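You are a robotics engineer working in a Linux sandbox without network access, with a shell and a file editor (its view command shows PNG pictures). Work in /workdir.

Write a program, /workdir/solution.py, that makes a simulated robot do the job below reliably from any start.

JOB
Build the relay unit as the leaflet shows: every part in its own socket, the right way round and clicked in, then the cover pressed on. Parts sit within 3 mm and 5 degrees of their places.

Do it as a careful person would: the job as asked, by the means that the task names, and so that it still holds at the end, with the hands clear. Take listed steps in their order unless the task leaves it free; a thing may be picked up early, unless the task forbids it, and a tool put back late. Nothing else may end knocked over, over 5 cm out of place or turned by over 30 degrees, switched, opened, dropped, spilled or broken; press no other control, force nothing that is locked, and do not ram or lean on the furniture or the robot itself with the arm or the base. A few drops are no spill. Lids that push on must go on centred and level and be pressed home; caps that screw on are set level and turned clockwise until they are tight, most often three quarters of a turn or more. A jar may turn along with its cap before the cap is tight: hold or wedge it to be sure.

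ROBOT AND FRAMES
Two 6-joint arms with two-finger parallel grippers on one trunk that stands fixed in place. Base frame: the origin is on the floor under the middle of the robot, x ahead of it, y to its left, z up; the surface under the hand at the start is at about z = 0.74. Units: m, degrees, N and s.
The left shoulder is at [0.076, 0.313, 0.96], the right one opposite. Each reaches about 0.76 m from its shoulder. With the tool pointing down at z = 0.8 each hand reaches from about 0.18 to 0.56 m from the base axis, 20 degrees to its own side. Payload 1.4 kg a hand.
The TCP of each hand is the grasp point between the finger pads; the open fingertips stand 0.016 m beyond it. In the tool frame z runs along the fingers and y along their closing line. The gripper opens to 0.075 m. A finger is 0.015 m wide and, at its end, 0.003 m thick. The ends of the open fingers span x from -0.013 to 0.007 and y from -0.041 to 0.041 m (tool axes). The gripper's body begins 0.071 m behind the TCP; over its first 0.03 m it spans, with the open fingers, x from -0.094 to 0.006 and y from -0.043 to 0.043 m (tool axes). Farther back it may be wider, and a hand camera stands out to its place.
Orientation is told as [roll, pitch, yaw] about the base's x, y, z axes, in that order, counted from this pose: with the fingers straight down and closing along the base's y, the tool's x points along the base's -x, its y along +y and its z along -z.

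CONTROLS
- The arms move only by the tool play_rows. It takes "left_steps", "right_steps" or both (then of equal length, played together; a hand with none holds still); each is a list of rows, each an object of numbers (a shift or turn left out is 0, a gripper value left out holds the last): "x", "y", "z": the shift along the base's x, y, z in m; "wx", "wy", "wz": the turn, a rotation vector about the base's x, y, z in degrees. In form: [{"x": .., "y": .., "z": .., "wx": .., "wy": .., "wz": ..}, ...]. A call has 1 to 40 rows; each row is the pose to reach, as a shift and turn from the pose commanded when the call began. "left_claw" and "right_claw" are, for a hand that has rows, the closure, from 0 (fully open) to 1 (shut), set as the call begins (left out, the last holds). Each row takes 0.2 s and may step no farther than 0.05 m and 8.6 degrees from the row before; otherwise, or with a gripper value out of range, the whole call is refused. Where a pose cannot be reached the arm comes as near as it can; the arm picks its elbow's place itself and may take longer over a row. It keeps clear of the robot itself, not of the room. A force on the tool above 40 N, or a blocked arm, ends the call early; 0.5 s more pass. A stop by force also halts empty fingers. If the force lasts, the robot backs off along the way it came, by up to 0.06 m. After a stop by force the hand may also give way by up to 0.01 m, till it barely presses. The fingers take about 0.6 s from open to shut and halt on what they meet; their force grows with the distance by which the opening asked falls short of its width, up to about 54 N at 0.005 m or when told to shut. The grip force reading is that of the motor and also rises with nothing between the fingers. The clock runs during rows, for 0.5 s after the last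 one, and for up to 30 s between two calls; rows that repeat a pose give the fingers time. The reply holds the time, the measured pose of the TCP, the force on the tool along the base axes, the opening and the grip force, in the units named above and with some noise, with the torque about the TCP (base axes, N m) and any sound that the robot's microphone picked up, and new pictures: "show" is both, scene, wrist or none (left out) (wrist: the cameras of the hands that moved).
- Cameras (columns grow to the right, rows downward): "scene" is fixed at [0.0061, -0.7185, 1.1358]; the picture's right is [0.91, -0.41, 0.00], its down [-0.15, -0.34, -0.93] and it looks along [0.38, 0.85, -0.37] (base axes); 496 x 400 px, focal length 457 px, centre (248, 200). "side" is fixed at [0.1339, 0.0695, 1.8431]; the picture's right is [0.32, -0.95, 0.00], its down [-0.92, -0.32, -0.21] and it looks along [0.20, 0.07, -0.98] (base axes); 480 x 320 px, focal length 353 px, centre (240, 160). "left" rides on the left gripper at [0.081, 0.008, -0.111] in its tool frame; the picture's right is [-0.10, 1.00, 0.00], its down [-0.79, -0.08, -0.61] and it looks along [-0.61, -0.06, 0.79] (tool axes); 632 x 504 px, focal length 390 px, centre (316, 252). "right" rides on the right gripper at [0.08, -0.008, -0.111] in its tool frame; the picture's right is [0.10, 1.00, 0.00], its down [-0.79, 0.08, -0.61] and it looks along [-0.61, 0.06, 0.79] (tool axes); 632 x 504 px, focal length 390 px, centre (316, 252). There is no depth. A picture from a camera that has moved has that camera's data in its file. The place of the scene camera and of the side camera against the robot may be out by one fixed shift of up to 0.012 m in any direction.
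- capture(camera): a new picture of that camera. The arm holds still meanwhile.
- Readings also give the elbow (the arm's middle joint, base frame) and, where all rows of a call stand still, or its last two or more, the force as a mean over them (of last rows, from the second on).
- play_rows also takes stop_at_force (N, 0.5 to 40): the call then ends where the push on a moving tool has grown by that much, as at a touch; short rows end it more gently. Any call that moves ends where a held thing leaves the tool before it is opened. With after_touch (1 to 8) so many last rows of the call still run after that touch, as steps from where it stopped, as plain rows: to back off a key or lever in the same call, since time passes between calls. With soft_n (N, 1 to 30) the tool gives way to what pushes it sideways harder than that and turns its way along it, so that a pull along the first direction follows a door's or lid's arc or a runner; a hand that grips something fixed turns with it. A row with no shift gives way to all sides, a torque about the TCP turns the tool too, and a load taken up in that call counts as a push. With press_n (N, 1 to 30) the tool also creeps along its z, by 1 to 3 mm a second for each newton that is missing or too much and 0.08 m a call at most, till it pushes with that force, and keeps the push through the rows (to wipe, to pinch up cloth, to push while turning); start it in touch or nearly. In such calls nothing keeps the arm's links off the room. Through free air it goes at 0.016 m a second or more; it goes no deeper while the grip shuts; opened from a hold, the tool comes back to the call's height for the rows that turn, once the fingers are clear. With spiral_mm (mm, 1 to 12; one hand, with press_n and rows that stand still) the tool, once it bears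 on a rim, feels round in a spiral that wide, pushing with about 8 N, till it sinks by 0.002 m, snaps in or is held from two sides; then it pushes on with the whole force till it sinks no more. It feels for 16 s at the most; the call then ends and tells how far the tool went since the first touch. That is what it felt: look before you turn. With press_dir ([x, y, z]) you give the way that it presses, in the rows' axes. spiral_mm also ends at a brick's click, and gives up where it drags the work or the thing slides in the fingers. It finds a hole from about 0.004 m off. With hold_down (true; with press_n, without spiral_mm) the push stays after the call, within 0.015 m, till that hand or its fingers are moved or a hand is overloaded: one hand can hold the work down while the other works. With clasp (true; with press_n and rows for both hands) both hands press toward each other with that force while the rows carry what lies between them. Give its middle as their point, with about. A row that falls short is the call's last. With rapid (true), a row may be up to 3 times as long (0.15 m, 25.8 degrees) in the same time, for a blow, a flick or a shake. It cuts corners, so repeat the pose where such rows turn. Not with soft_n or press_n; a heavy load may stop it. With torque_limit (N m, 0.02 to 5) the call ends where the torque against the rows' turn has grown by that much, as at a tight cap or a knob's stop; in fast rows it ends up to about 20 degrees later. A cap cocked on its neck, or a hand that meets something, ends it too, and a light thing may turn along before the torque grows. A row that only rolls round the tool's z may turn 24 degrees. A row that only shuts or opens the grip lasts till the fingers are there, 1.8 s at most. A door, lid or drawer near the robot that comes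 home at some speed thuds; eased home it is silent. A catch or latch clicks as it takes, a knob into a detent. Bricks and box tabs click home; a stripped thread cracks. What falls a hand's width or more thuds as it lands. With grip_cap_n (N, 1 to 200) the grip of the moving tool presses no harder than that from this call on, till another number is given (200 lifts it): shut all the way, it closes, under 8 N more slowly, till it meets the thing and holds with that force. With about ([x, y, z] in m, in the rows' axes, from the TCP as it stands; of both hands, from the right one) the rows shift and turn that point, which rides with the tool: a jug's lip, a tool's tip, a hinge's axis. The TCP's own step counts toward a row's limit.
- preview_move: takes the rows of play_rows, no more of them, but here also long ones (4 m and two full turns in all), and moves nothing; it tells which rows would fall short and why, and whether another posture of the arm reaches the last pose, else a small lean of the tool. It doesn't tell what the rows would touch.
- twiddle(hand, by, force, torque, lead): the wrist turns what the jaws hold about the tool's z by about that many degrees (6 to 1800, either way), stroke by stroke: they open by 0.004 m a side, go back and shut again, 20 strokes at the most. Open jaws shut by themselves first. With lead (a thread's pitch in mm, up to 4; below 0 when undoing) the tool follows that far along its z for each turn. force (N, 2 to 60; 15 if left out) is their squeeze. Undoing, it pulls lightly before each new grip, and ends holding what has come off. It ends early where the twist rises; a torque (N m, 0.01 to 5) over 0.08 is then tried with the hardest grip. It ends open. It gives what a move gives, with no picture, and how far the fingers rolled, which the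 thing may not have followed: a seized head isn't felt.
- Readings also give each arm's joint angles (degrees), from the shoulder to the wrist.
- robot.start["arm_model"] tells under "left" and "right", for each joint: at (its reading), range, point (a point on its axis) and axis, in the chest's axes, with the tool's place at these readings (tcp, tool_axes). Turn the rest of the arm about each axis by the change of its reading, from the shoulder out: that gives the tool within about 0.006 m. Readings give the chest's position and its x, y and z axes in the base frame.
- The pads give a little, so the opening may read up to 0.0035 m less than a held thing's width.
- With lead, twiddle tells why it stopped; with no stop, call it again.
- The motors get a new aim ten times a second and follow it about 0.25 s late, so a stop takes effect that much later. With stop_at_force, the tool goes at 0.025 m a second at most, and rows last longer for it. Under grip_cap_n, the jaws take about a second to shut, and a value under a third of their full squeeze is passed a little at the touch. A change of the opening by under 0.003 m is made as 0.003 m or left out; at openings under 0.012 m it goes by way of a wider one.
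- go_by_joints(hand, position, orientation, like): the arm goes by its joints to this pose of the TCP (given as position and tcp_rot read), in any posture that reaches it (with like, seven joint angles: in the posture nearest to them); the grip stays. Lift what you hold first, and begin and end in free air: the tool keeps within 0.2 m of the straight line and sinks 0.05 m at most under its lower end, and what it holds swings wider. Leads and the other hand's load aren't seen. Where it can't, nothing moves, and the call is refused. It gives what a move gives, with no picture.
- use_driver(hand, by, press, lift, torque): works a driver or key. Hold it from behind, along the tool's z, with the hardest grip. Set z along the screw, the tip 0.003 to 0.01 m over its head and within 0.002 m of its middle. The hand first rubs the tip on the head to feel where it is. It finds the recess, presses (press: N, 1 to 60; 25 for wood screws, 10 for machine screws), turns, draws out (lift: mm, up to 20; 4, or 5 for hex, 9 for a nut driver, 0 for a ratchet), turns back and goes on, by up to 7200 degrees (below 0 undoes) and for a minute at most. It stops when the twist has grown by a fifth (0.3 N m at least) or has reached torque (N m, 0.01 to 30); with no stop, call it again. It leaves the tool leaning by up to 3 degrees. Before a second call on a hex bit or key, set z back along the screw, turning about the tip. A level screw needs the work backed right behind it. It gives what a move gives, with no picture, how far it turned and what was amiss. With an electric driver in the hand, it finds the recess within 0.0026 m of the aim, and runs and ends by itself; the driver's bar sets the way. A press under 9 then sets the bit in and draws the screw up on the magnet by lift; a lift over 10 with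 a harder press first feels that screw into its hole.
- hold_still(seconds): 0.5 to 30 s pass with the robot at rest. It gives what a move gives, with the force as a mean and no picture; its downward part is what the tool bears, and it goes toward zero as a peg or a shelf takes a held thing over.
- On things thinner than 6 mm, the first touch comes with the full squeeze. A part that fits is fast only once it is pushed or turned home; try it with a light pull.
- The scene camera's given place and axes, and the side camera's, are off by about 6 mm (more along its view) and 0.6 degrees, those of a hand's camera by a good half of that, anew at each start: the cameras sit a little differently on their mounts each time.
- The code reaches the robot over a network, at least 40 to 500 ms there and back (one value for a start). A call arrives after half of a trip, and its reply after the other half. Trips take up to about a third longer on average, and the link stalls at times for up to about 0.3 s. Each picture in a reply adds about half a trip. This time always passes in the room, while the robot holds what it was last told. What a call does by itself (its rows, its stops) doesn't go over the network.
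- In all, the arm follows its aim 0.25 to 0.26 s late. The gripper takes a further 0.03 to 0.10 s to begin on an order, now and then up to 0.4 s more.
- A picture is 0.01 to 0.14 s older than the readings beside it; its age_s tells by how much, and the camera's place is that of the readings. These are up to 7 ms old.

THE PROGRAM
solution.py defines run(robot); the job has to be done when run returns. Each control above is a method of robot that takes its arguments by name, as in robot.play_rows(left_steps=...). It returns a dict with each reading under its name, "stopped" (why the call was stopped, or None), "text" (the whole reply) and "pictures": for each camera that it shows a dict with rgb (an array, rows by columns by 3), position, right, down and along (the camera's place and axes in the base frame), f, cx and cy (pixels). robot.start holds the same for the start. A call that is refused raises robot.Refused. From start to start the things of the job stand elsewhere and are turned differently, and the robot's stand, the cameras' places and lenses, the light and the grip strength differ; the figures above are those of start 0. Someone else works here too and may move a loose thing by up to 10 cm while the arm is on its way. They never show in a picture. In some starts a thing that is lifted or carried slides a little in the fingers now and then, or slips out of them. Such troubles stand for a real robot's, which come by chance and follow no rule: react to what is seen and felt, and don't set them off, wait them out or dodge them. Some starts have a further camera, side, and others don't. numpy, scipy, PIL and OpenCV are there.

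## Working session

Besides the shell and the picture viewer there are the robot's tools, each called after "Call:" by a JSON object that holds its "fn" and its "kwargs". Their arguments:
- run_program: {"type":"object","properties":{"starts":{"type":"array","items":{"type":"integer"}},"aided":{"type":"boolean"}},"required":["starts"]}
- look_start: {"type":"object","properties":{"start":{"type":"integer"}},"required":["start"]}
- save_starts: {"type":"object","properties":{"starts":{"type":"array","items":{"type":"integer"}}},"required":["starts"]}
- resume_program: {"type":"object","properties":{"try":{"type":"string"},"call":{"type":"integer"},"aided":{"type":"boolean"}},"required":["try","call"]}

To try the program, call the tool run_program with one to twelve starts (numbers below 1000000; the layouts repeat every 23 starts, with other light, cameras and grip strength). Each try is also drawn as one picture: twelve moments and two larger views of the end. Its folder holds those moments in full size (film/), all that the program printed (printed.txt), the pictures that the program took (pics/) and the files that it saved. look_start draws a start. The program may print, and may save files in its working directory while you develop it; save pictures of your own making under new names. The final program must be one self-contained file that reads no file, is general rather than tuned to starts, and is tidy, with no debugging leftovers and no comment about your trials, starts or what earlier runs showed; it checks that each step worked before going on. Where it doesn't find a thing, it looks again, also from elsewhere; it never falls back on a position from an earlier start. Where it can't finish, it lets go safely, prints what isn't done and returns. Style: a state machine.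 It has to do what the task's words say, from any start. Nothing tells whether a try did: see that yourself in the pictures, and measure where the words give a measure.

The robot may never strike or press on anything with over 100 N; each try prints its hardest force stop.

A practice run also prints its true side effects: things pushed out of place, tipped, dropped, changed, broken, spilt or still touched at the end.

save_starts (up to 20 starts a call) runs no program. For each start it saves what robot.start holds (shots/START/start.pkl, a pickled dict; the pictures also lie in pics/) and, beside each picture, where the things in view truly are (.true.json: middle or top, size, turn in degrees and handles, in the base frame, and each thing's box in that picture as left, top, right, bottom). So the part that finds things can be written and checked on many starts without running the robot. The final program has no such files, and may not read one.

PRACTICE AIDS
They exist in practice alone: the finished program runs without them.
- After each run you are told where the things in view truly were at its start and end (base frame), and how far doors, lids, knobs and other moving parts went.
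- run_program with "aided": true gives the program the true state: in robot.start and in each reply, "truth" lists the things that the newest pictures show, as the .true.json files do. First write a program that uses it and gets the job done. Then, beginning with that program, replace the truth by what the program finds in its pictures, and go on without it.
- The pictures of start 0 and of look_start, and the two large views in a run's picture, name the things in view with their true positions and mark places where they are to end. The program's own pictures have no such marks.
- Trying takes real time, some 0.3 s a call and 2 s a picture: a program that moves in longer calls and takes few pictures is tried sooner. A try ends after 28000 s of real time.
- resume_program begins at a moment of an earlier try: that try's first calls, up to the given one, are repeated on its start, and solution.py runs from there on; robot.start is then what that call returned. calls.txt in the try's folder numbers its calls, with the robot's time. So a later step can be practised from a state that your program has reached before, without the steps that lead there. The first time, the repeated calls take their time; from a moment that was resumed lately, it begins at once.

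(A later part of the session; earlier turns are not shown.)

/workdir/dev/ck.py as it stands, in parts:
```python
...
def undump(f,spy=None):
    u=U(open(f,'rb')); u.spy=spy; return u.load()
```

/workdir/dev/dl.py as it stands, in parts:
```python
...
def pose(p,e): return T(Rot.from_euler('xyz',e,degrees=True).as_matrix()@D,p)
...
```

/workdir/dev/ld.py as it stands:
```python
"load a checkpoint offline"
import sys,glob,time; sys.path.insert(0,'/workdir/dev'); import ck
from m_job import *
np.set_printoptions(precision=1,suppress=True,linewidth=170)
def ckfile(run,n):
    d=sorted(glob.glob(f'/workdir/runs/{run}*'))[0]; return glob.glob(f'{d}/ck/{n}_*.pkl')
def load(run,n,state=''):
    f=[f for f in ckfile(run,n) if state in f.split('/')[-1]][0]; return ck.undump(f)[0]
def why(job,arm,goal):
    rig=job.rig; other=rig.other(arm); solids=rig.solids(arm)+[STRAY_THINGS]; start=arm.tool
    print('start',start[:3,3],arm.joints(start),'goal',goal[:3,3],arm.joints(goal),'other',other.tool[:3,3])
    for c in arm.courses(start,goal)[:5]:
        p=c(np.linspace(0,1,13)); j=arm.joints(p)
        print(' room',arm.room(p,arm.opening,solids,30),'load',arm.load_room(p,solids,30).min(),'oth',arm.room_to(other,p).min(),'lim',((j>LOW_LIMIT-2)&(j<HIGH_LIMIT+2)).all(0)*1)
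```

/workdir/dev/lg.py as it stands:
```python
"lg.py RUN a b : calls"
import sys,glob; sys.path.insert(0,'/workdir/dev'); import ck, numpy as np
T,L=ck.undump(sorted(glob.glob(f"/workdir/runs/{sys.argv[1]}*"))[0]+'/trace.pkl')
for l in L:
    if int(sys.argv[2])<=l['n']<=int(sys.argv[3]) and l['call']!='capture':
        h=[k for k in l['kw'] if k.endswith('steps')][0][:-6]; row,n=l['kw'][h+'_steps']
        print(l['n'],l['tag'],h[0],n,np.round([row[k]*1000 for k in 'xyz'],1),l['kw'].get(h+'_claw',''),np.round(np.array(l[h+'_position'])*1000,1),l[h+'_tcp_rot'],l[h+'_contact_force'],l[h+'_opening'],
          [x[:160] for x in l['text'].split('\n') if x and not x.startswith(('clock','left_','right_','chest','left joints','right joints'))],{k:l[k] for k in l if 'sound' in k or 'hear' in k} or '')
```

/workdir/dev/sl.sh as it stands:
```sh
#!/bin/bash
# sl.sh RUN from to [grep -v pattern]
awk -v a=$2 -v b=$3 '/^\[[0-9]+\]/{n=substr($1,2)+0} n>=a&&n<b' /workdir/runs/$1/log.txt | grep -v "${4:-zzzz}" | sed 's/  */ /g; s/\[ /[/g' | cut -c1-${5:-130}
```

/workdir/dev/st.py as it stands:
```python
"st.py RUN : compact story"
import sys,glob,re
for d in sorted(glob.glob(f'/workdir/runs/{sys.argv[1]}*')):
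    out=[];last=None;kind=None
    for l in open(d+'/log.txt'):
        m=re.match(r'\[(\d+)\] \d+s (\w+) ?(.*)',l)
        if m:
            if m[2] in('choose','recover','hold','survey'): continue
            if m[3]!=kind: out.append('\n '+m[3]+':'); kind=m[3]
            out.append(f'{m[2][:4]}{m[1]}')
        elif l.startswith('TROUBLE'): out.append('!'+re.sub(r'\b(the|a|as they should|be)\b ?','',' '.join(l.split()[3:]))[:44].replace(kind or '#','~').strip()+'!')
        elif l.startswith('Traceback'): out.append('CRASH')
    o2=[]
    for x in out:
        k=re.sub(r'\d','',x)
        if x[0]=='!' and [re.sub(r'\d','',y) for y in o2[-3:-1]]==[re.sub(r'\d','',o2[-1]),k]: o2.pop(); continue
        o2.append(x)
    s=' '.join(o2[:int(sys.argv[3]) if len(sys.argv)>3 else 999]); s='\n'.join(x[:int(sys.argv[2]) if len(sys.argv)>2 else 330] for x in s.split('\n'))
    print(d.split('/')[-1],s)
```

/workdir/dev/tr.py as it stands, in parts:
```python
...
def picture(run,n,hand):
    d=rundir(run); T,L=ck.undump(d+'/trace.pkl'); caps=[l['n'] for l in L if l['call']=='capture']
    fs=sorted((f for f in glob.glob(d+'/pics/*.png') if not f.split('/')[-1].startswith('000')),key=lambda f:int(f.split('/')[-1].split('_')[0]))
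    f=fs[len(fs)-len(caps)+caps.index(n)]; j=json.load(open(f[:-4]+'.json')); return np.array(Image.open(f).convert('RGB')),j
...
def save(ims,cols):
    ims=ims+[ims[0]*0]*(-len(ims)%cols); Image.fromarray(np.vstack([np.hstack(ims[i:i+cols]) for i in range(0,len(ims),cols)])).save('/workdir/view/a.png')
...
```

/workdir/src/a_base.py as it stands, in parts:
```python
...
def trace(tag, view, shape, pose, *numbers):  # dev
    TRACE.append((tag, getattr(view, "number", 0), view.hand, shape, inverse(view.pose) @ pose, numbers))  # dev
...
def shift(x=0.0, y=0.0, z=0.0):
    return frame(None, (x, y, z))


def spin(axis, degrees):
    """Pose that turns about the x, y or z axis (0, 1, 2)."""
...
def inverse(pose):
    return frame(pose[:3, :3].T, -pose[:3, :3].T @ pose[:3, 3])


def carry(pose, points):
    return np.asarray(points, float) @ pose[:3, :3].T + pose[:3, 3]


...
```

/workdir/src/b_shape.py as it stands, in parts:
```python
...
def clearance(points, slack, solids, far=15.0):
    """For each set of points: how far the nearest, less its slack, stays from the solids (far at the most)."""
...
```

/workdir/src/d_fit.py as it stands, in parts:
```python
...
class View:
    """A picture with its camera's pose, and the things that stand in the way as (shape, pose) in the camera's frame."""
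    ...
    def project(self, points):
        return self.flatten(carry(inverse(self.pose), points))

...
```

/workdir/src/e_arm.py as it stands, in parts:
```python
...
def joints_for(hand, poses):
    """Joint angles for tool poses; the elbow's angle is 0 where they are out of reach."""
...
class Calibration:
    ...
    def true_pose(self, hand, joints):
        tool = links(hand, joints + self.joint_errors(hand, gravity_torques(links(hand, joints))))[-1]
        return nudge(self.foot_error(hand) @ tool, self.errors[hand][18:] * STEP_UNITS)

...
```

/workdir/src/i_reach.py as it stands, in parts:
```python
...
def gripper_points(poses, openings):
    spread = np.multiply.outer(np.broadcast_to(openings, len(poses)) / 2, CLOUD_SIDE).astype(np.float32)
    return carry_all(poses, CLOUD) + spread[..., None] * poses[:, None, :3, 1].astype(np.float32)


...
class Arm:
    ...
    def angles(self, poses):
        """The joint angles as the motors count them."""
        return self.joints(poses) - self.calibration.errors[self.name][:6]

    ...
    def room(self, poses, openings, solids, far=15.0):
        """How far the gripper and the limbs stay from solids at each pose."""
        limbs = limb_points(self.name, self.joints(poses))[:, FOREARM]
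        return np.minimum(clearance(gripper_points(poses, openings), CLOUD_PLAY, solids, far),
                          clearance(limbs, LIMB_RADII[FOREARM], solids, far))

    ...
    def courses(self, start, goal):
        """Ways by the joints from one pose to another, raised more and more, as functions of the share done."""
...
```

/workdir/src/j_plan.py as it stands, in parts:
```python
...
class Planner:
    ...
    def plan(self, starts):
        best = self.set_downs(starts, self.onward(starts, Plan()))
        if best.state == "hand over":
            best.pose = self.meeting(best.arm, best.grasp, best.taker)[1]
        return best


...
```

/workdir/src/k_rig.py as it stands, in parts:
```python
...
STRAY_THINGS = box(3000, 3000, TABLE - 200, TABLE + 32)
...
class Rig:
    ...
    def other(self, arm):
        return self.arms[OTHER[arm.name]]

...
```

View /workdir/view/a.png

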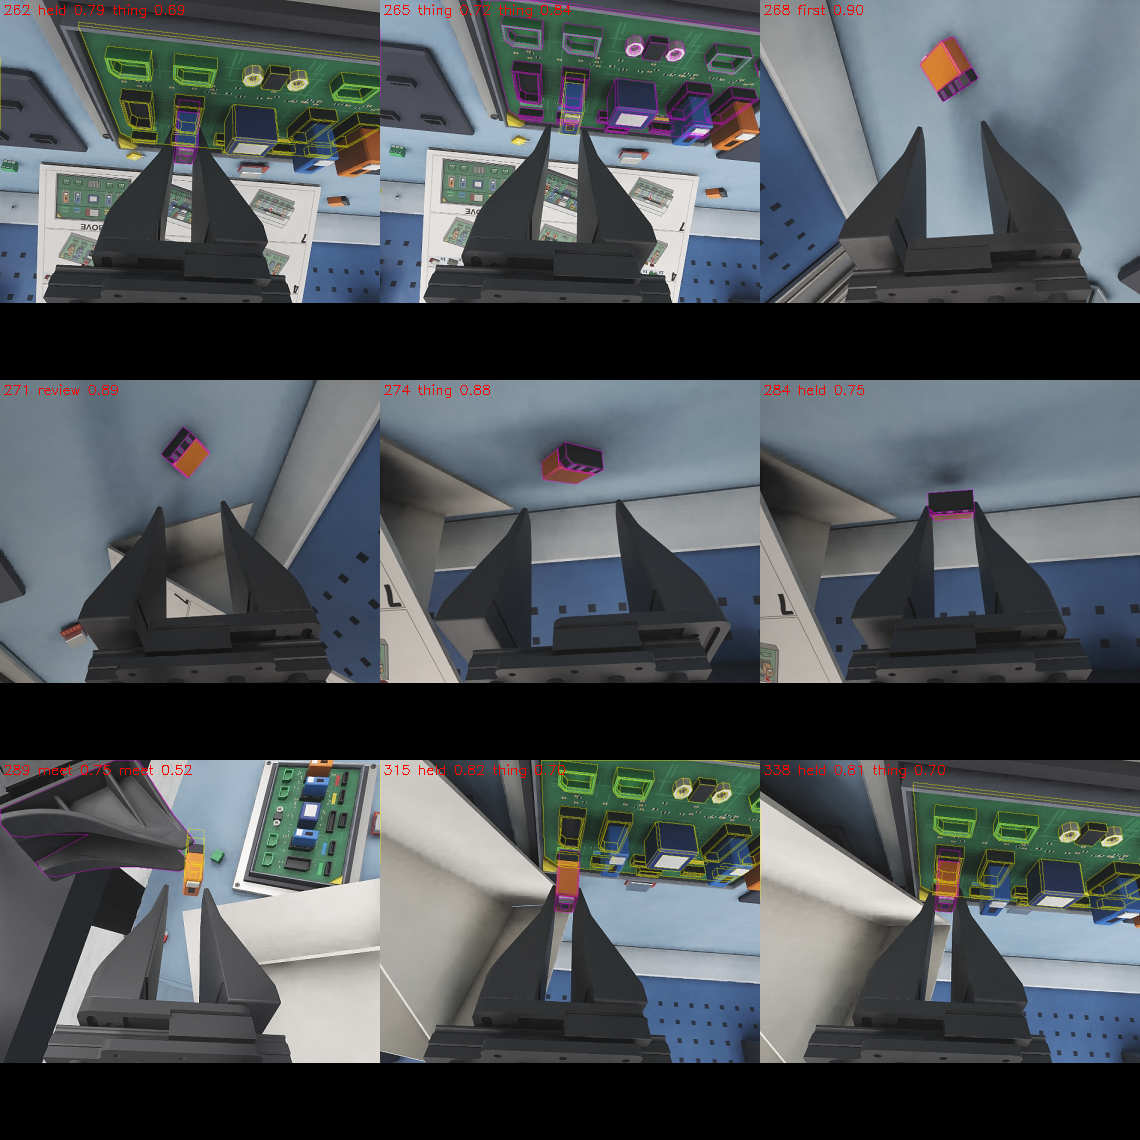

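```bash
cd /workdir; tail -5 src/h_scene.py; cat > dev/t40.py <<'E'
from ld import *
import tr
job=load('027_start0',284,'hand_over')
arm=job.arms['left']; rig=job.rig
goal=job.plan.pose@arm.grasp.pose
leaf=job.scene.fixtures['leaflet']
solids=rig.solids(arm)+[STRAY_THINGS]
for c in arm.courses(arm.tool,goal):
    p=c(np.linspace(0,1,21)); 
    print(np.round(arm.room(p,arm.opening,leaf.solids(),99)).astype(int))
w=arm.way(arm.tool,goal,solids,rig.other(arm),22)
for p in w[:10]: print(p[:3,3],arm.angles(p),arm.room(p[None],arm.opening,leaf.solids(),99),clearance(gripper_points(p[None],arm.opening),CLOUD_PLAY,leaf.solids(),99))
T,L=ck.undump('/workdir/runs/027_start0/trace.pkl')
ims=[]
for n in (262,271,274):
    t=[t for t in T if t[1]==n][0]; print(t[0],t[1],len(t))
    rgb,j=tr.picture('027_start0',n,None)
    th=job.steps[0].thing.pose if n==262 else None
    l=[l for l in L if l['n']==n-1][0]
    hand='right' if n==262 else 'left'
    roll,pitch,yaw=l[hand+'_tcp_rot']; reading=shift(*1000*np.array(l[hand+'_position']))@spin(2,yaw)@spin(1,pitch)@spin(0,roll)@spin(1,180)
    cam=job.scene.calibration.true_pose(hand,joints_for(hand,reading))@inverse(job.arms[hand].mount)
    v=View(dict(rgb=rgb,f=j['f'],cx=j['cx'],cy=j['cy']),cam); im=rgb.copy()
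    for a,b in (((-212,0,0),(212,0,0)),((-212,0,0),(-212,153,272)),((212,0,0),(212,153,272)),((-212,0,0),(-212,200,0)),((212,0,0),(212,200,0))):
        pts=carry(leaf.pose,np.linspace(a,b,60)); pts=pts[carry(inverse(cam),pts)[:,2]>20]
        for q in v.project(pts): 
            if abs(q).max()<2000: cv2.circle(im,tuple(q.astype(int).tolist()),2,(255,0,255),-1)
    ims.append(cv2.resize(im,None,fx=.65,fy=.65))
tr.save(ims,3)
E
cd dev; python t40.py
```

```text
            points, ray = carry(thing.pose, thing.kind.skin), thing.middle - view.pose[:3, 3]
            lowest = points[:, 2].min()
            rise = min(self.floors(points[points[:, 2] < lowest + 2]) - lowest, key=lambda rise: abs(rise - 1))
            if -2.5 < rise < 4:
                thing.pose = shift(*ray * rise / ray[2]) @ thing.pose
[ 17   5 -18 -35 -32 -22  -9   6  24  45  69  94  99  99  99  99  99  99  99  99  99]
[ 17   6 -15 -23 -18  -8   5  20  39  60  84  99  99  99  99  99  99  99  99  99  99]
[ 17   6 -14 -16  -6   5  17  33  52  72  96  99  99  99  99  99  99  99  99  99  99]
[ 17  10 -11  -1  11  23  36  51  69  90  99  99  99  99  99  99  99  99  99  99  99]
[ 17   8 -12 -11   0  11  24  40  59  80  99  99  99  99  99  99  99  99  99  99  99]
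[17 10  0 13 29 41 54 70 88 99 99 99 99 99 99 99 99 99 99 99 99]
[17 15 20 47 69 84 97 99 99 99 99 99 99 99 99 99 99 99 99 99 99]
[17 12 -4  8 23 36 49 65 83 99 99 99 99 99 99 99 99 99 99 99 99]
[17 16 22 50 73 88 99 99 99 99 99 99 99 99 99 99 99 99 99 99 99]
[17 19 65 99 99 99 99 99 99 99 99 99 99 99 99 99 99 99 99 99 99]
[675.3 414.9 792. ] [10.9 63.2 61.3 11.4 -9.7 15.3] [20] [20]
[664.5 393.3 806.2] [ 8.7 57.2 70.   7.6 -8.4 16.7] [15] [15]
[651.1 368.6 822.7] [ 6.  51.  78.6  4.  -6.8 18.3] [13] [13]
[636.9 343.4 839.1] [ 3.1 45.1 86.2  0.9 -5.1 20. ] [30] [30]
[622.7 317.5 854.6] [-0.2 39.8 92.7 -1.8 -3.2 21.8] [49] [49]
[609.4 290.4 868.3] [-3.8 35.2 98.3 -4.3 -1.  23.8] [68] [68]
[598.2 260.9 878.8] [ -7.9  31.7 102.9  -7.2   1.4  26.1] [83] [83]
[588.1 230.2 886.3] [-12.3  29.2 106.7 -10.5   4.1  28.5] [95] [95]
[574.9 200.7 894.1] [-16.8  26.6 110.6 -13.8   6.8  31. ] [99] [99]
[558.7 172.9 902.4] [-21.3  23.9 114.6 -17.    9.5  33.4] [99] [99]
held 262 6
review 271 6
thing 274 6
```

View /workdir/view/a.png

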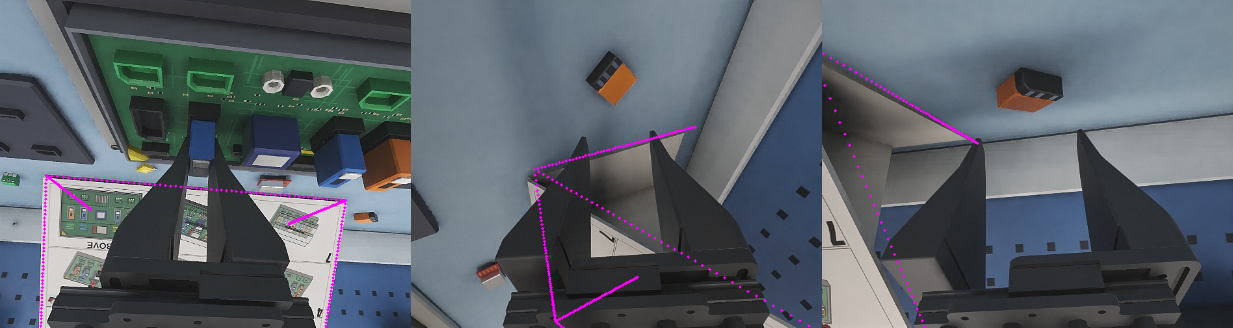

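```bash
cd /workdir; python dev/st.py 027_start7 400; dev/sl.sh 027_start7 213 357 "close in\|meet\|choose\|thing board\|recover" 110 | head -90
```

```text
027_start7 
 board: insp32 pick34 inse45 push57 
 orange relay: insp63 pick67 set_82 insp88 pick93 hand102 inse125 push135 
 blue relay: insp142 pick144 inse159 push173 insp180 pick182 hand193 inse213 !~ did not find its seat! inse274 push294 !~ did not go in! inse303 !~ did not find its seat! put_357 sear361 insp363 pick369 hand386 inse411 push425 
 orange relay: insp433 pick438 drag438 insp445 insp447 pick453 drag453 insp460 insp463 pick468 drag468 insp475 sear478 insp480 pick485 drag485 insp492 insp494 pick500 drag500 insp508 insp510 pick513 drag513 insp520 sear522 insp525 pick528 drag528 insp536 pick541 drag541 insp549 pick552 drag552 insp560 pick563 drag563 insp571 pick574 drag574 insp582 pick585 drag585 insp593 pick596 drag596 insp604 p
[213] 230s insert blue relay
 held 0.84 [-0.7 0.1 1.2 0.2 -0.6 0.1]
 held 0.83 [-0.1 0. 0.4 0. -0.3 -0.1]
 held 0.81 [-0.2 0. 0.5 -0.1 0.5 -0.1]
 held 0.82 [-0.2 0. 0.2 0.1 -0.3 0.2]
 held 0.81 [-0.3 0. 0.8 -0. -0.1 -0.1]
 held 0.81 [-0.2 0. 0.1 -0.1 0.2 0. ]
 held 0.81 [-0.3 -0. 0.6 -0.1 -0. 0.2]
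 lowered [-1.3 1.7 7.5 0.7 -0.3 0.2] [1.1 0.3 2.6] 2
 touched [-1.5 6.3 6. 0.7 -0.3 0.2] 6.35
 held 0.82 [-0.7 0.2 1.6 0.1 -3.3 -0.2]
 held 0.83 [-0.8 0.1 1. 0. -0.4 0. ]
 held 0.83 [-0.6 0.1 0.8 0. -2.1 -0.1]
 lowered [-0.3 0.8 4.7 -1.2 0.3 -0.2] [-0.9 0.6 3.1] 2
 touched [-0. -4.3 6. -1.2 0.3 -0.2] 4.37
 held 0.84 [0.2 -0.1 -1. 0. 2.8 0.3]
 held 0.83 [0.5 -0.1 -0.3 0. 2.8 -0.1]
 held 0.81 [0. 0. 0.5 0. -0.2 -0.1]
 held 0.80 [0. -0.1 -0.2 -0. -0.3 0.1]
 held 0.80 [-0.1 0. 0.2 -0.1 0.3 -0.1]
 held 0.81 [-0. 0. 0.1 -0. 0. -0. ]
 held 0.82 [-0.1 -0. 0.1 -0. 0.3 0.1]
 lowered [-1. 1.4 7.3 0.7 0.1 -0. ] [-1.6 -0.5 3.9] 2
 touched [-1.2 5.5 6. 0.7 0.1 -0. ] 5.46
 held 0.80 [-1. 0.2 2.2 0.1 0.1 -0.5]
 held 0.82 [-1.1 0.1 1.7 0. -0.9 0.3]
 held 0.81 [-1.2 0.1 2.1 -0.2 -0.1 0.2]
 held 0.80 [-1.2 0.2 2.1 -0. 0.8 -0.2]
 held 0.82 [-1.3 0.1 2. 0. -0.5 0.1]
 held 0.81 [-1.2 0.1 2.1 -0. -0.2 0. ]
 held 0.79 [-1.1 0.2 1.9 0.1 0.8 -0.3]
 lowered [-0.2 1.5 6.6 1.1 0.4 -0.3] [-2.4 -1.4 2.9] 2
 touched [-0.3 3.6 6. 1.1 0.4 -0.3] 3.64
 held 0.80 [-1.7 0.2 3.2 -0.2 0. 0.1]
 held 0.80 [-2. 0.3 3.2 0.2 0.1 -0.1]
 held 0.81 [-1.8 0.2 2.8 -0. -0.7 0. ]
 held 0.79 [-1.7 0.1 3.1 -0. 0.3 0.1]
 held 0.79 [-1.5 0.2 2.5 -0. 0.4 -0.3]
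 lowered [-0.3 3.7 6.5 1.5 0.2 -0.9] [-2.1 -3. 2.1] 2
 touched [-0.3 5.3 6. 1.5 0.2 -0.9] 5.41
TROUBLE 271 insert the blue relay did not find its seat
[273] 292s hold blue relay
 held 0.85 [-4. 0.4 6.7 0.1 -0. 0.4]
 plan right insert 2.21
[274] 294s insert blue relay
 held 0.84 [-1.2 0.1 1.2 -0.2 -4.1 0.1]
 held 0.86 [-0. 0. 0.2 0. 1.1 -0. ]
 held 0.84 [0.1 0. 0. 0. 0.4 -0.1]
 held 0.83 [-0.2 -0. 0.1 -0.1 -0.3 0.1]
 held 0.82 [0. 0. 0.1 0. 0. -0. ]
 held 0.82 [-0.1 0. 0.1 0.2 -0.5 -0.1]
 lowered [-0.1 -1.2 5.9 -0.6 -0. 0.3] [-3. -2.8 4.1] 2
 touched [-0.1 -1.4 6. -0.6 -0. 0.3] 1.41
 held 0.84 [0. -0. 0. -0.2 0.5 0.1]
 held 0.84 [0.1 0. -0. 0.1 0.3 -0.1]
 held 0.82 [0. -0. 0. 0. -0.7 0.1]
 held 0.83 [-0.1 0. -0.1 0.1 -0.1 -0.1]
 lowered [-0.4 2.6 5.4 0.3 0.6 -0. ] [0.1 -0.2 2.5] 2
 touched [-0.3 0.3 6. 0.3 0.6 -0. ] 0.34
[294] 314s push blue relay
 leant 9 2.91 [-0.8 -0.1 7.7] 2 []
 leant 17 1.93 [0.6 0.8 11.5] 2 []
 leant 23 1.84 [0.8 1.5 10.6] 2 []
 leant 29 1.65 [-0.4 0.3 10.6] 2 []
 held 0.83 [0.6 -0.1 -1.5 -0. 0.2 0. ]
 pushed [-0. -0.3 5.5 1.6 0.7 0.2]
TROUBLE 300 push the blue relay did not go in
[302] 322s hold blue relay
 held 0.84 [0.1 -0. 0.7 -0.1 3.6 -0. ]
 plan right insert 1.99
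[303] 324s insert blue relay
 held 0.86 [0. -0. 0.1 0.1 -0.6 0.1]
 held 0.82 [0.2 0. -0.2 -0.1 0.3 -0.1]
 held 0.81 [0.1 -0. 0. -0. 0.2 -0.1]
 held 0.81 [0.1 -0. -0.3 -0. -0.3 0.1]
 held 0.82 [-0. -0. 0.1 -0.1 -0.2 0.1]
 held 0.81 [-0.1 0. 0.2 -0. -0.1 0.1]
 held 0.81 [-0.1 0. 0.1 0. 0. -0. ]
 lowered [-1.1 3.1 7.4 0.7 0.4 -0.1] [-3.1 -2.4 2.7] 2
 touched [-1.3 7.4 6. 0.7 0.4 -0.1] 7.44
 held 0.82 [-1.1 0.2 2.5 -0.1 -0.3 -0.2]
 held 0.81 [-1.4 0.2 2.4 0.1 0.3 -0.1]
 held 0.81 [-1.3 0.1 2. -0.1 0.2 -0.1]
 held 0.81 [-1.3 0.1 2.2 0. -0.1 0.1]
 held 0.81 [-1.3 0.2 2.2 -0. -0.5 -0.1]
 held 0.80 [-1.2 0.1 2.2 0. 0.3 -0.1]
 lowered [-0.2 2.1 6.2 0.6 0.5 -0.3] [-0.8 0.1 3.8] 2
 touched [-0.2 2.6 6. 0.6 0.5 -0.3] 2.62
 held 0.80 [-1.5 0.1 2.5 -0.1 0.3 0.1]
 held 0.81 [-1.6 0.2 2.5 0. -0.4 -0.1]
```

```bash
cd /workdir/dev; python lg.py 027_start7 213 232 | cut -c1-120 | tail -3;  python tr.py 027_start7 229 236 250 294 300 430 z=400 c=3 tag=held m=50; ./sl.sh 027_start7 180 213 "close in\|choose\|recover" 110; ./sl.sh 027_start7 363 433 "close in\|meet\|choose\|thing board\|recover" 110
```

```text
228 insert r 8 [-3.2 -1.1 15.5]  [523.4  64.8 816.9] [4.3, -46.9, -4.0] [0.5, -0.4, 0.7] 0.0119 [] 
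230 insert r 8 [-2.2  1.3 -1. ]  [520.4  66.4 815.3] [5.4, -49.5, -4.9] [-0.9, -1.0, 0.8] 0.0119 [] 
232 insert r 6 [ -0.4   0.3 -13.8]  [521.4  66.6 808.4] [5.3, -51.1, -5.1] [-0.9, 0.6, 3.1] 0.0119 [] 
[180] 198s inspect blue relay
 first 838.33 0.89 [0.9 0.3 0.2] [563.7 249.6 754. ]
[182] 203s pick blue relay
 plan left hand over 5.41 tilt 20.31 grasp 0.61 29.00 0.00
 thing blue relay 0.91 [2.1 -1.4 -0.2 -0.3 -0. -0.1]
 thing blue relay 0.91 [1.1 0.6 1.1 0.3 -0.1 -0.2]
 thing blue relay 0.91 [1.4 0.2 1.3 -0. 0.1 -0.1]
 down [0.4 -1.2 0.9] 0.00
 gripped 27.70 of 29.00 off [-1. -0.5 -1.1 -0.3 -0.4 -0.2]
[192] 210s hold blue relay
 held 0.87 [-1.2 -0.3 1.3 -0.7 0.8 0.2]
 plan left hand over 4.05
[193] 211s hand_over blue relay
 meet r False 201 0.81 [-1.4 -2.5 6.5]
 meet l False 35 0.92 [0.4 0.6 -1.5]
 meet l True 369 0.89 [-0.1 0. -0.3]
 meet r True 169 0.91 [-0.1 0.4 -1.4]
 meet r False 237 0.82 [-0.4 -0.2 4.1]
 meet l False 47 0.94 [1. 0.2 -0.6]
 meet l True 345 0.87 [-0. -0. 0.4]
 meet r True 182 0.88 [-0.1 0.5 -1.8]
 meet r False 229 0.82 [-0. -0.9 4.1]
 meet l False 56 0.94 [1.1 0.2 -1. ]
 meet l True 351 0.87 [-0. -0. 0.4]
 meet r True 196 0.89 [0. 0.5 -2. ]
 meet r False 249 0.81 [0.1 -0.2 3.1]
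 meet l False 152 0.80 [1. -0.4 5. ]
 meet l True 184 0.84 [0. 0. 0.3]
 meet r True 212 0.89 [-0.2 0.1 -1.2]
 gripped 11.90 of 13.00 off [-0.5 -0.5 2. -0. -0.2 0.3]
[212] 230s hold blue relay
 held 0.88 [-0.4 0.2 0.9 0.2 -0.6 0.2]
 plan right insert 2.02
[363] 386s inspect blue relay
 first 73.08 0.87 [0. -1. -0.] [406.8 -114.4 754.5]
 review 519.71 0.89 [-0. -1. 0.]
[369] 395s pick blue relay
 plan right hand over 3.82 tilt 30.00 grasp 0.50 13.00 0.00
 thing blue relay 0.92 [-2.6 0.7 -1.3 2.4 -0.6 0.3]
 thing blue relay 0.93 [-0.2 0.1 0.2 1.4 0. -0.1]
 thing blue relay 0.94 [0.5 -0.4 -0.9 0.3 0.1 -0.2]
 thing blue relay 0.94 [-0.1 -0.5 -0.9 0. -0. -0.1]
 thing blue relay 0.93 [0.9 0.1 -0.3 1.3 0.2 -0.2]
 down [-0.9 -0.5 -0.8] 0.00
 gripped 11.90 of 13.00 off [1.3 -0. 0.2 0.1 0.1 0. ]
[385] 407s hold blue relay
 held 0.86 [-0.5 0. 0.8 0.1 0.1 0. ]
 plan right hand over 2.74
[386] 408s hand_over blue relay
 gripped 11.90 of 13.00 off [0.1 -1. -0.6 0.1 -0.1 -0.1]
[410] 430s hold blue relay
 held 0.88 [0.6 -0.1 -1. -0.1 -0.2 -0.1]
 plan left insert 0.82
[411] 431s insert blue relay
 held 0.82 [0.2 0.1 -0.2 0.3 -0.5 0.2]
 held 0.83 [0. -0. -0.1 0.1 -0. 0.1]
 held 0.83 [0. -0. -0. -0. 0. 0.]
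 held 0.82 [0. 0. -0. 0. -0. -0.]
 held 0.83 [-0. -0. 0. 0. 0. 0.1]
 held 0.82 [-0. -0. 0.1 -0.1 -0.1 0.1]
 held 0.82 [0. 0. -0. -0. 0.1 -0.1]
 lowered [-0.1 -0.7 6.6 -0.1 -0.3 -0.1] [-1.8 1.1 5.2] 2
 touched [-0. 0.1 6. -0.1 -0.3 -0.1] 0.16
[425] 447s push blue relay
 leant 9 3.76 [0.5 0.1 9.9] 2 []
 leant 17 0.46 [0.6 -0.2 15.6] 2 []
 leant 23 -3.11 [-0.6 0.6 14.9] 3 ['heard: snap']
 held 0.83 [-0.3 -0. 0.7 -0.1 -0.1 -0.1]
 pushed [-0. 0.1 -0.3 -0.7 0.2 -0.4]
 thing blue relay 0.88 [-1.1 -1.1 1.3 0.9 0.2 0.1]
 seated [-0.2 -1.1 0.9 0.2 0.3 -0.4]
```

View /workdir/view/a.png

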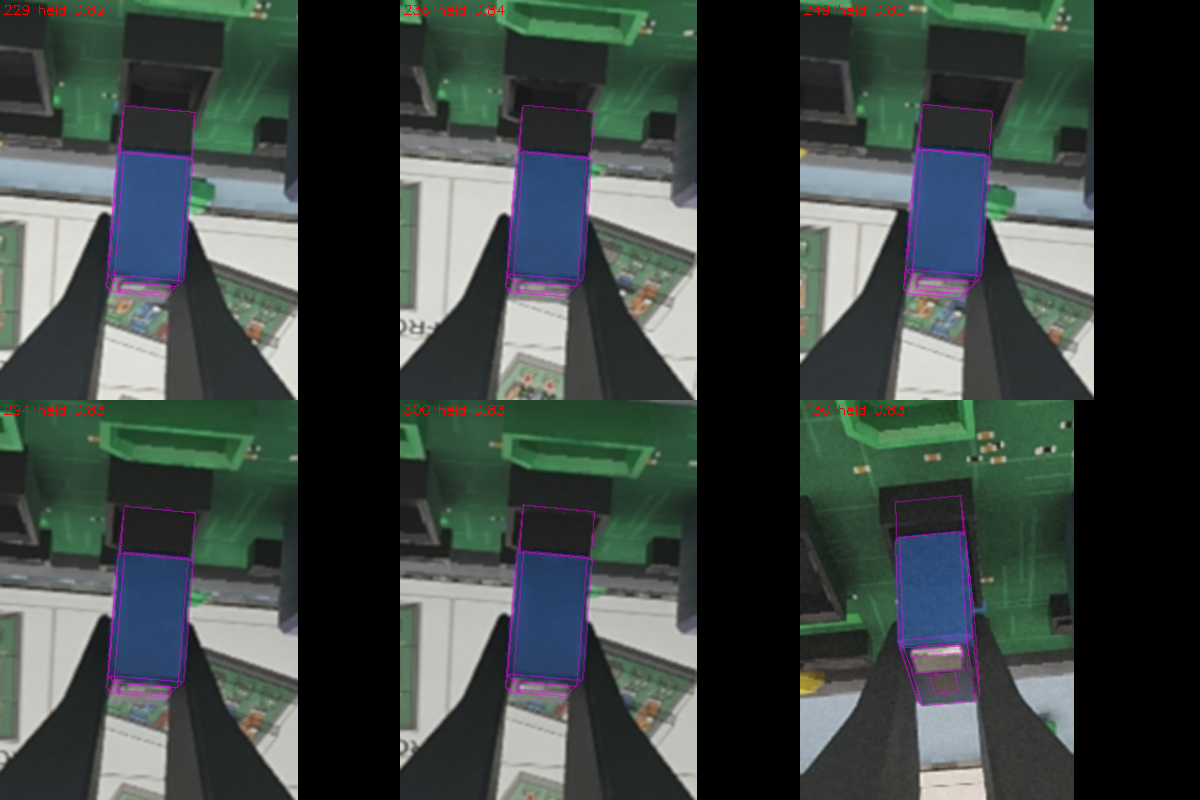

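```bash
cd /workdir/dev; for r in 027_start1 027_start0; do ./sl.sh $r 0 1300 | grep "lowered\|touched\|leant\|pushed\| insert \|TROUBLE" | grep -v plan | sed 's/^\[\([0-9]*\)\] [0-9]*s insert/\n\1/; s/leant \([0-9]*\) \([-0-9.]*\) .*\[\(.*\)\]/L\1:\2\3/; s/lowered \[\([^ ]* [^ ]* [^ ]*\).*/low(\1)/; s/touched \[\([^ ]* [^ ]*\).*/t(\1)/; s/pushed \[\([^ ]* [^ ]* [^ ]*\).*/P(\1)/; s/.heard: snap./*/' | tr '\n' ' ' | sed 's/  \([0-9]\+ [a-z]\)/\n\1/g' | cut -c1-330 | head -30; echo; done
```

```text
 45 board  low(0.1 0.5 0.4)  L9:-0.89  P(0. -0. 0.2)
72 orange relay  low(-0.1 -1. 7.)  t(-0. -0.4)  L9:4.91  L17:-1.08*  P(-0. 0.1 0.3)
105 blue relay  low(0.4 0. 6.)  t(0.4 0.)  L9:4.52  L17:-1.72*  P(-0.3 -0. -0.9) TROUBLE 127 pick the blue relay is not where it was
164 blue relay  low(0.1 -0.4 6.9)  t(0. 0.1)  L9:3.71  L17:-2.59*  P(0. 0.5 -0.5)
221 orange relay  low(0.2 -0.7 6.6)  t(0.1 -0.2)  L9:4.52  L17:-2.05*  P(0. 0.5 0.1)
302 red fuse  low(0.2 0.1 2.7)  L9:1.33  L17:-0.89*  P(-0.6 -0.2 1.3)
363 yellow fuse  low(0.5 -0.6 3.1)  L9:1.92  L17:-0.29*  P(-0.1 0.3 2.1) TROUBLE 420 drag the right arm was stopped: stopped in row 13 (right hand): the force on the tool passed its limit at 40 N (the re
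492 blue fuse  low(-0.6 0.4 7.6)  t(-2.2 0.5)  low(0.8 -0.4 4.7)  t(4.2 -0.7)  low(-2.7 -1.5 8.4)  t(-5.6 -1.3)  low(-0.4 -0.8 6.2)  t(0.5 -0.9)  L9:1.08'stops so far: 1, the hardest at 40 N'  L17:-1.33*, 'stops so far: 1, the hardest at 40 N'  P(-2.7 0.2 1.5) TROUBLE 553 pick the fingers did not close on the green fuse as they 
597 green fuse  low(0.1 -0.3 2.2)  L9:0.39'stops so far: 1, the hardest at 40 N'  L17:-2.19*, 'stops so far: 1, the hardest at 40 N'  P(2.3 0. -1.3)
658 terminal block  low(-0.2 0.3 -0.2)  L9:-1.78'stops so far: 1, the hardest at 40 N'  L17:-4.26*, 'stops so far: 1, the hardest at 40 N'  P(-0.2 0. -1.3)
720 terminal block  low(0.9 0.3 1.6)  L9:0.67'stops so far: 1, the hardest at 40 N'  L17:-1.06*, 'stops so far: 1, the hardest at 40 N'  P(1.2 0. 0.5)
774 terminal block  low(1.4 -0.2 1.4)  L9:0.17'stops so far: 1, the hardest at 40 N'  L17:-1.59*, 'stops so far: 1, the hardest at 40 N'  P(1.5 -0.4 0.3)
863 terminal block  low(-1.2 -0.1 1.6)  L9:0.84'stops so far: 1, the hardest at 40 N'  L17:-1.04*, 'stops so far: 1, the hardest at 40 N'  P(-1.2 -0.4 0.8)
892 heat sink TROUBLE 896 insert the board is not where it was
899 heat sink TROUBLE 905 insert the board is not where it was
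908 heat sink TROUBLE 912 insert the board is not where it was
934 heat sink  low(1.6 0.3 0.)  L9:-1.25'stops so far: 1, the hardest at 40 N'  L17:-3.64*, 'stops so far: 1, the hardest at 40 N'  P(-1.5 -0.2 -1.1)
963 radio module  low(0.5 0.2 3.3)  t(-1.8 0.4)  low(0.4 -0.4 9.)  t(3.3 -0.7) TROUBLE 990 insert the board is not where it was
993 radio module  low(1.2 0.1 2.8)  t(-1.6 0.4)  low(-1.7 0.4 5.3)  t(-2.2 0.5)  low(0.5 1.1 9.4)  t(3.4 0.8) TROUBLE 1027 insert the board is not where it was
1030 radio module  low(1. 0.1 2.8)  t(-1.8 0.3)  low(1.2 0.2 9.)  t(4. -0.) TROUBLE 1050 insert the board is not where it was
1072 radio module  low(-0.7 -0. 3.2)  t(1.7 0.2)  low(-0.3 0.1 9.4)  t(-3.2 -0.1)  low(-1.1 -0.1 3.6)  t(0.9 0.1)  L9:2.82'stops so far: 1, the hardest at 40 N'  L17:0.06*, 'stops so far: 1, the hardest at 40 N'  P(0.9 0. 3.3)
1124 cover  low(-1.8 -1.8 5.6)  t(-1.8 -1.8)  low(-2.4 -1.3 4.5)  t(-2.4 -1.3)  low(-1.5 -1.7 5.)  t(-1.5 -1.7)  low(-2.9 -1.4 4.5)  t(-2.9 -1.4)  low(-0.9 -1.2 5.8)  t(-0.9 -1.2) TROUBLE 1170 insert the cover did not find its seat
1173 cover  low(-1.6 -0.9 5.5)  t(-1.6 -0.9)  low(-1.6 -1. 4.6)  t(-1.6 -1.)  low(-1.5 -0.9 4.4)  L9:2.17'stops so far: 1, the hardest at 40 N'  L17:-0.41*, 'stops so far: 1, the hardest at 40 N'  P(1.4 0.4 2.) 

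 43 board  low(-2.3 -0.4 6.5)  t(-2.3 -0.4)  low(0.7 -0.1 0.3)  L9:-1.58  P(2. -0.1 -0.1)
118 orange relay  low(-0.1 -0.5 6.6)  t(-0. -0.2)  L9:4.01  L17:-2.15*  P(-0.1 0.2 -0.2)
189 blue relay  low(-0. -0.2 6.5)  t(-0. 0.1)  L9:4.21  L17:0.85  L23:-3.91*  P(-0. 0.5 -0.5)
241 blue relay  low(-0. -1. 7.1)  t(-0.1 0.7)  L9:3.33  L17:-3.42*  P(-0.1 0.8 -0.2)
313 orange relay  low(-1. 0.4 6.6)  t(-1.1 1.3)  low(-0.1 0.1 6.1)  t(-0.1 0.2)  L9:3.33  L17:-0.33  L23:-3.74*  P(-0. 0.2 -0.2)
388 red fuse  low(0.3 -0.4 2.3)  L9:0.42  L17:-2.02*  P(-0.6 0.2 0.7) TROUBLE 427 inspect the right arm was stopped: stopped in row 24 (right hand): the arm was blocked (hand on something outside); th TROUBLE 428 inspect the right arm was stopped: stopped in row 3 (right hand): the held thing left the tool; the commanded pose is
```

```bash
cd /workdir; cat src/b_shape.py; sed -n 1,30p src/c_models.py | head -5; grep -n "class Kind" -A32 src/c_models.py; grep -n "depth" src/c_models.py
```

```text
from a_base import *

# ----------------------------------------------------------------------------- shapes


def rect(width, depth, x=0.0, y=0.0, cut=0.0):
    """Outline of a rectangle; cut takes off its +x +y corner."""
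    a, b = width / 2, depth / 2
    corner = [(a, b - cut), (a - cut, b)] if cut else [(a, b)]
    return np.array([(-a, -b), (a, -b)] + corner + [(-a, b)]) + (x, y)


def disc(radius, x=0.0, y=0.0, phase=0.5):
    angles = (np.arange(8) + phase) * math.pi / 4
    return np.c_[x + radius * np.cos(angles), y + radius * np.sin(angles)]


def grow(outline, by):
    """A convex outline with every side moved outward."""
    sides = unit(np.roll(outline, -1, 0) - outline)
    out = np.c_[sides[:, 1], -sides[:, 0]]
    before = np.roll(out, 1, 0)
    return outline + by * (out + before) / (1 + (out * before).sum(1, keepdims=True))


class Shape:
    """Flat convex faces with a paint each."""

    def __init__(self):
        self.polygons, self.paints = [], []

    def face(self, points, paint):
        points = np.asarray(points, float)
        self.polygons.append(points[np.minimum(np.arange(8), len(points) - 1)])
        self.paints.append(paint)

    def patch(self, outline, z, paint, place=np.eye(4)):
        """A printed mark: a face that lies just above the plane z."""
        self.face(carry(place, np.c_[outline, np.full(len(outline), z + 0.03)]), paint)

    def loft(self, levels, paint, caps=True, place=np.eye(4)):
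        """Join outlines, each given with its height, by side faces."""
        rings = [carry(place, np.c_[outline, np.full(len(outline), z)]) for outline, z in levels]
        for low, high in zip(rings, rings[1:]):
            for i in range(len(low)):
                self.face([low[i - 1], low[i], high[i], high[i - 1]], paint)
        if caps:
            self.face(rings[0][::-1], paint)
            self.face(rings[-1], paint)

    def prism(self, outline, low, high, paint, place=np.eye(4)):
        self.loft([(outline, low), (outline, high)], paint, place=place)

    def block(self, width, depth, low, high, bevel, paint):
        """A box with bevelled edges."""
        def ring(a, b, cut):
            half = np.array([(cut - a, -b), (a - cut, -b), (a, cut - b), (a, b - cut)])
            return np.r_[half, -half]

        inner, outer = ring(width / 2 - bevel, depth / 2 - bevel, 0.02), ring(width / 2, depth / 2, bevel)
        self.loft([(inner, low), (outer, low + bevel), (outer, high - bevel), (inner, high)], paint)

    def socket(self, bore, low, high, wall, lead, paint):
        """A wall round a hole whose mouth is widened by lead."""
        outer = grow(bore, wall)
        self.loft([(outer, low), (outer, high), (grow(bore, lead), high), (bore, high - lead), (bore, low)],
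                  paint, caps=False)

    def add(self, other, place=np.eye(4)):
        self.polygons += [carry(place, polygon) for polygon in other.polygons]
        self.paints += other.paints
        return self

    def done(self, shaded=True):
        """Get ready for drawing; without shaded, faces of one paint all look alike."""
        self.corners = np.array(self.polygons)
        after = np.roll(self.corners, -1, 1)
        self.normals = unit(np.cross(self.corners, after).sum(1))
        keys = [(paint, *np.round(normal * 4 * shaded).astype(int)) for paint, normal in zip(self.paints, self.normals)]
        names = list(dict.fromkeys(keys))
        self.group = np.array([names.index(key) for key in keys])
        self.group_paint = [name[0] for name in names]
        self.group_normal = self.normals[[keys.index(name) for name in names]]
        real = np.linalg.norm(after - self.corners, axis=2) > 1e-6
        self.edge_face = np.nonzero(real)[0]
        self.edge_from, self.edge_to = self.corners[real], after[real]
        middles = np.round((self.edge_from + self.edge_to) * 10).astype(int)
        self.edge_name = np.unique(middles, axis=0, return_inverse=True)[1].ravel()
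        self.points = np.unique(np.round(self.edge_from, 2), axis=0)
        self.low, self.high = self.points.min(0), self.points.max(0)
        self.middle = (self.low + self.high) / 2
        return self


class Solid:
    """A convex body for collision checks, given by the four corners of its foot and the four of its top."""

    SIDES = np.array([(0, 3, 2, 1), (4, 5, 6, 7), (0, 1, 5, 4), (1, 2, 6, 5), (2, 3, 7, 6), (3, 0, 4, 7)])

    def __init__(self, corners):
        self.corners = corners
        sides = corners[self.SIDES]
        self.normals = unit(np.cross(sides[:, 2] - sides[:, 0], sides[:, 3] - sides[:, 1]))
        self.offsets = (sides * self.normals[:, None]).sum(2).max(1)
        self.low, self.high = corners.min(0), corners.max(0)

    def at(self, pose):
        return Solid(carry(pose, self.corners))

    def distance(self, points):
        """A lower bound of the distance of points from the body; inside it is below 0."""
        return (self.normals @ points.T - self.offsets[:, None]).max(0)

    def skin(self, spacing):
        """Points on its surface."""
        counts = [math.ceil(max(np.linalg.norm(self.corners[a] - self.corners[b]) for a, b in pairs) / spacing) + 1
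                  for pairs in (((0, 1), (4, 5)), ((0, 3), (4, 7)), ((0, 4), (2, 6)))]
        grid = np.array(list(itertools.product(*(np.linspace(0, 1, count) for count in counts))))
        u, v, w = grid[((grid == 0) | (grid == 1)).any(1)].T
        ring = np.c_[(1 - u) * (1 - v), u * (1 - v), u * v, (1 - u) * v]
        return np.c_[ring * (1 - w)[:, None], ring * w[:, None]] @ self.corners


def taper(foot, low, top, high):
    return Solid(np.r_[np.c_[foot, np.full(4, low)], np.c_[top, np.full(4, high)]])


def box(width, depth, low, high, x=0.0, y=0.0):
    return taper(rect(width, depth, x, y), low, rect(width, depth, x, y), high)


def fence(outer, inner, low, high):
    """Four walls between two rectangles, each given by its width and depth."""
    (a, b), (c, d) = outer, inner
    return ([box((a - c) / 2, b, low, high, side * (a + c) / 4) for side in (-1, 1)]
            + [box(a, (b - d) / 2, low, high, 0, side * (b + d) / 4) for side in (-1, 1)])


def clearance(points, slack, solids, far=15.0):
    """For each set of points: how far the nearest, less its slack, stays from the solids (far at the most)."""
    count, size = points.shape[:2]
    flat, slack = points.reshape(-1, 3), np.broadcast_to(slack, (count, size)).ravel()
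    least = np.full(count, far)
    lows, highs = np.ascontiguousarray(flat.T - (slack + far)), np.ascontiguousarray(flat.T + (slack + far))
    low, high = lows.min(1, initial=1e9), highs.max(1, initial=-1e9)
    for solid in solids:
        if (solid.low < high).all() and (solid.high > low).all():
            near = np.nonzero((lows[0] < solid.high[0]) & (highs[0] > solid.low[0]) & (lows[2] < solid.high[2]))[0]
            near = near[(lows[1, near] < solid.high[1]) & (highs[1, near] > solid.low[1])]
            np.minimum.at(least, near // size, solid.distance(flat[near]) - slack[near])
    return least
from b_shape import *

# ----------------------------------------------------------------------------- the things of the job

PAINT = {
156:class Kind:
157-    """A sort of thing: what it looks like and the room it takes.
158-
159-    grips are the (axis, box) pairs across which it can be held, stands the numbers in RESTING of the ways in which it
160-    can be set down, and depth is how far it goes into its seat.
161-    """
162-
163-    def __init__(self, name, shape, solids, grips=(), colour=None, stands=(0,), depth=0.0, symmetric=False):
164-        self.name, self.shape, self.solids, self.grips, self.colour = name, shape, solids, grips, colour
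165-        self.stands, self.depth = stands, depth
166-        self.twins = [np.eye(4), spin(2, 180)][:1 + symmetric]
167-        self.radius = np.linalg.norm(shape.high - shape.low) / 2
168-        self.small = self.radius < 30
169-        self.skin = np.concatenate([solid.skin(6 if self.small else 14) for solid in solids])
170-
171-
172-def tray_kind(name, width, pockets=(), ribs=()):
173-    solids = [box(width, 130.4, 0, 8)] + [box(10, 110, 8, 16, x) for x in ribs]
174-    solids += [box(*np.ptp(bore, axis=0) + 4, 8, 11.5, *(bore.min(0) + bore.max(0)) / 2) for bore in pockets]
175-    return Kind(name, tray_shape(width, pockets, ribs), solids)
176-
177-
178-def relay_kind(colour):
179-    whole, body = box(13, 29, 0, 31.5), box(13, 29, 7.3, 30.4)
180-    return Kind(colour + " relay", relay_shape(colour), [whole], [(0, body), (1, body)], colour, (0, 2, 3, 4, 5), 6.4)
181-
182-
183-def fuse_kind(colour):
184-    body = box(19, 4.5, 6.6, 19)
185-    return Kind(colour + " fuse", fuse_shape(colour), [body, box(14.7, 0.8, 0, 6.6)], [(0, body), (1, body)], colour,
186-                (2, 4), 7.1, True)
187-
188-
160:    can be set down, and depth is how far it goes into its seat.
163:    def __init__(self, name, shape, solids, grips=(), colour=None, stands=(0,), depth=0.0, symmetric=False):
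165:        self.stands, self.depth = stands, depth
211:    return Kind("board", board_shape(), solids, [(0, handle), (1, handle)], depth=9.0)
227:             depth=8.0, symmetric=True)
```

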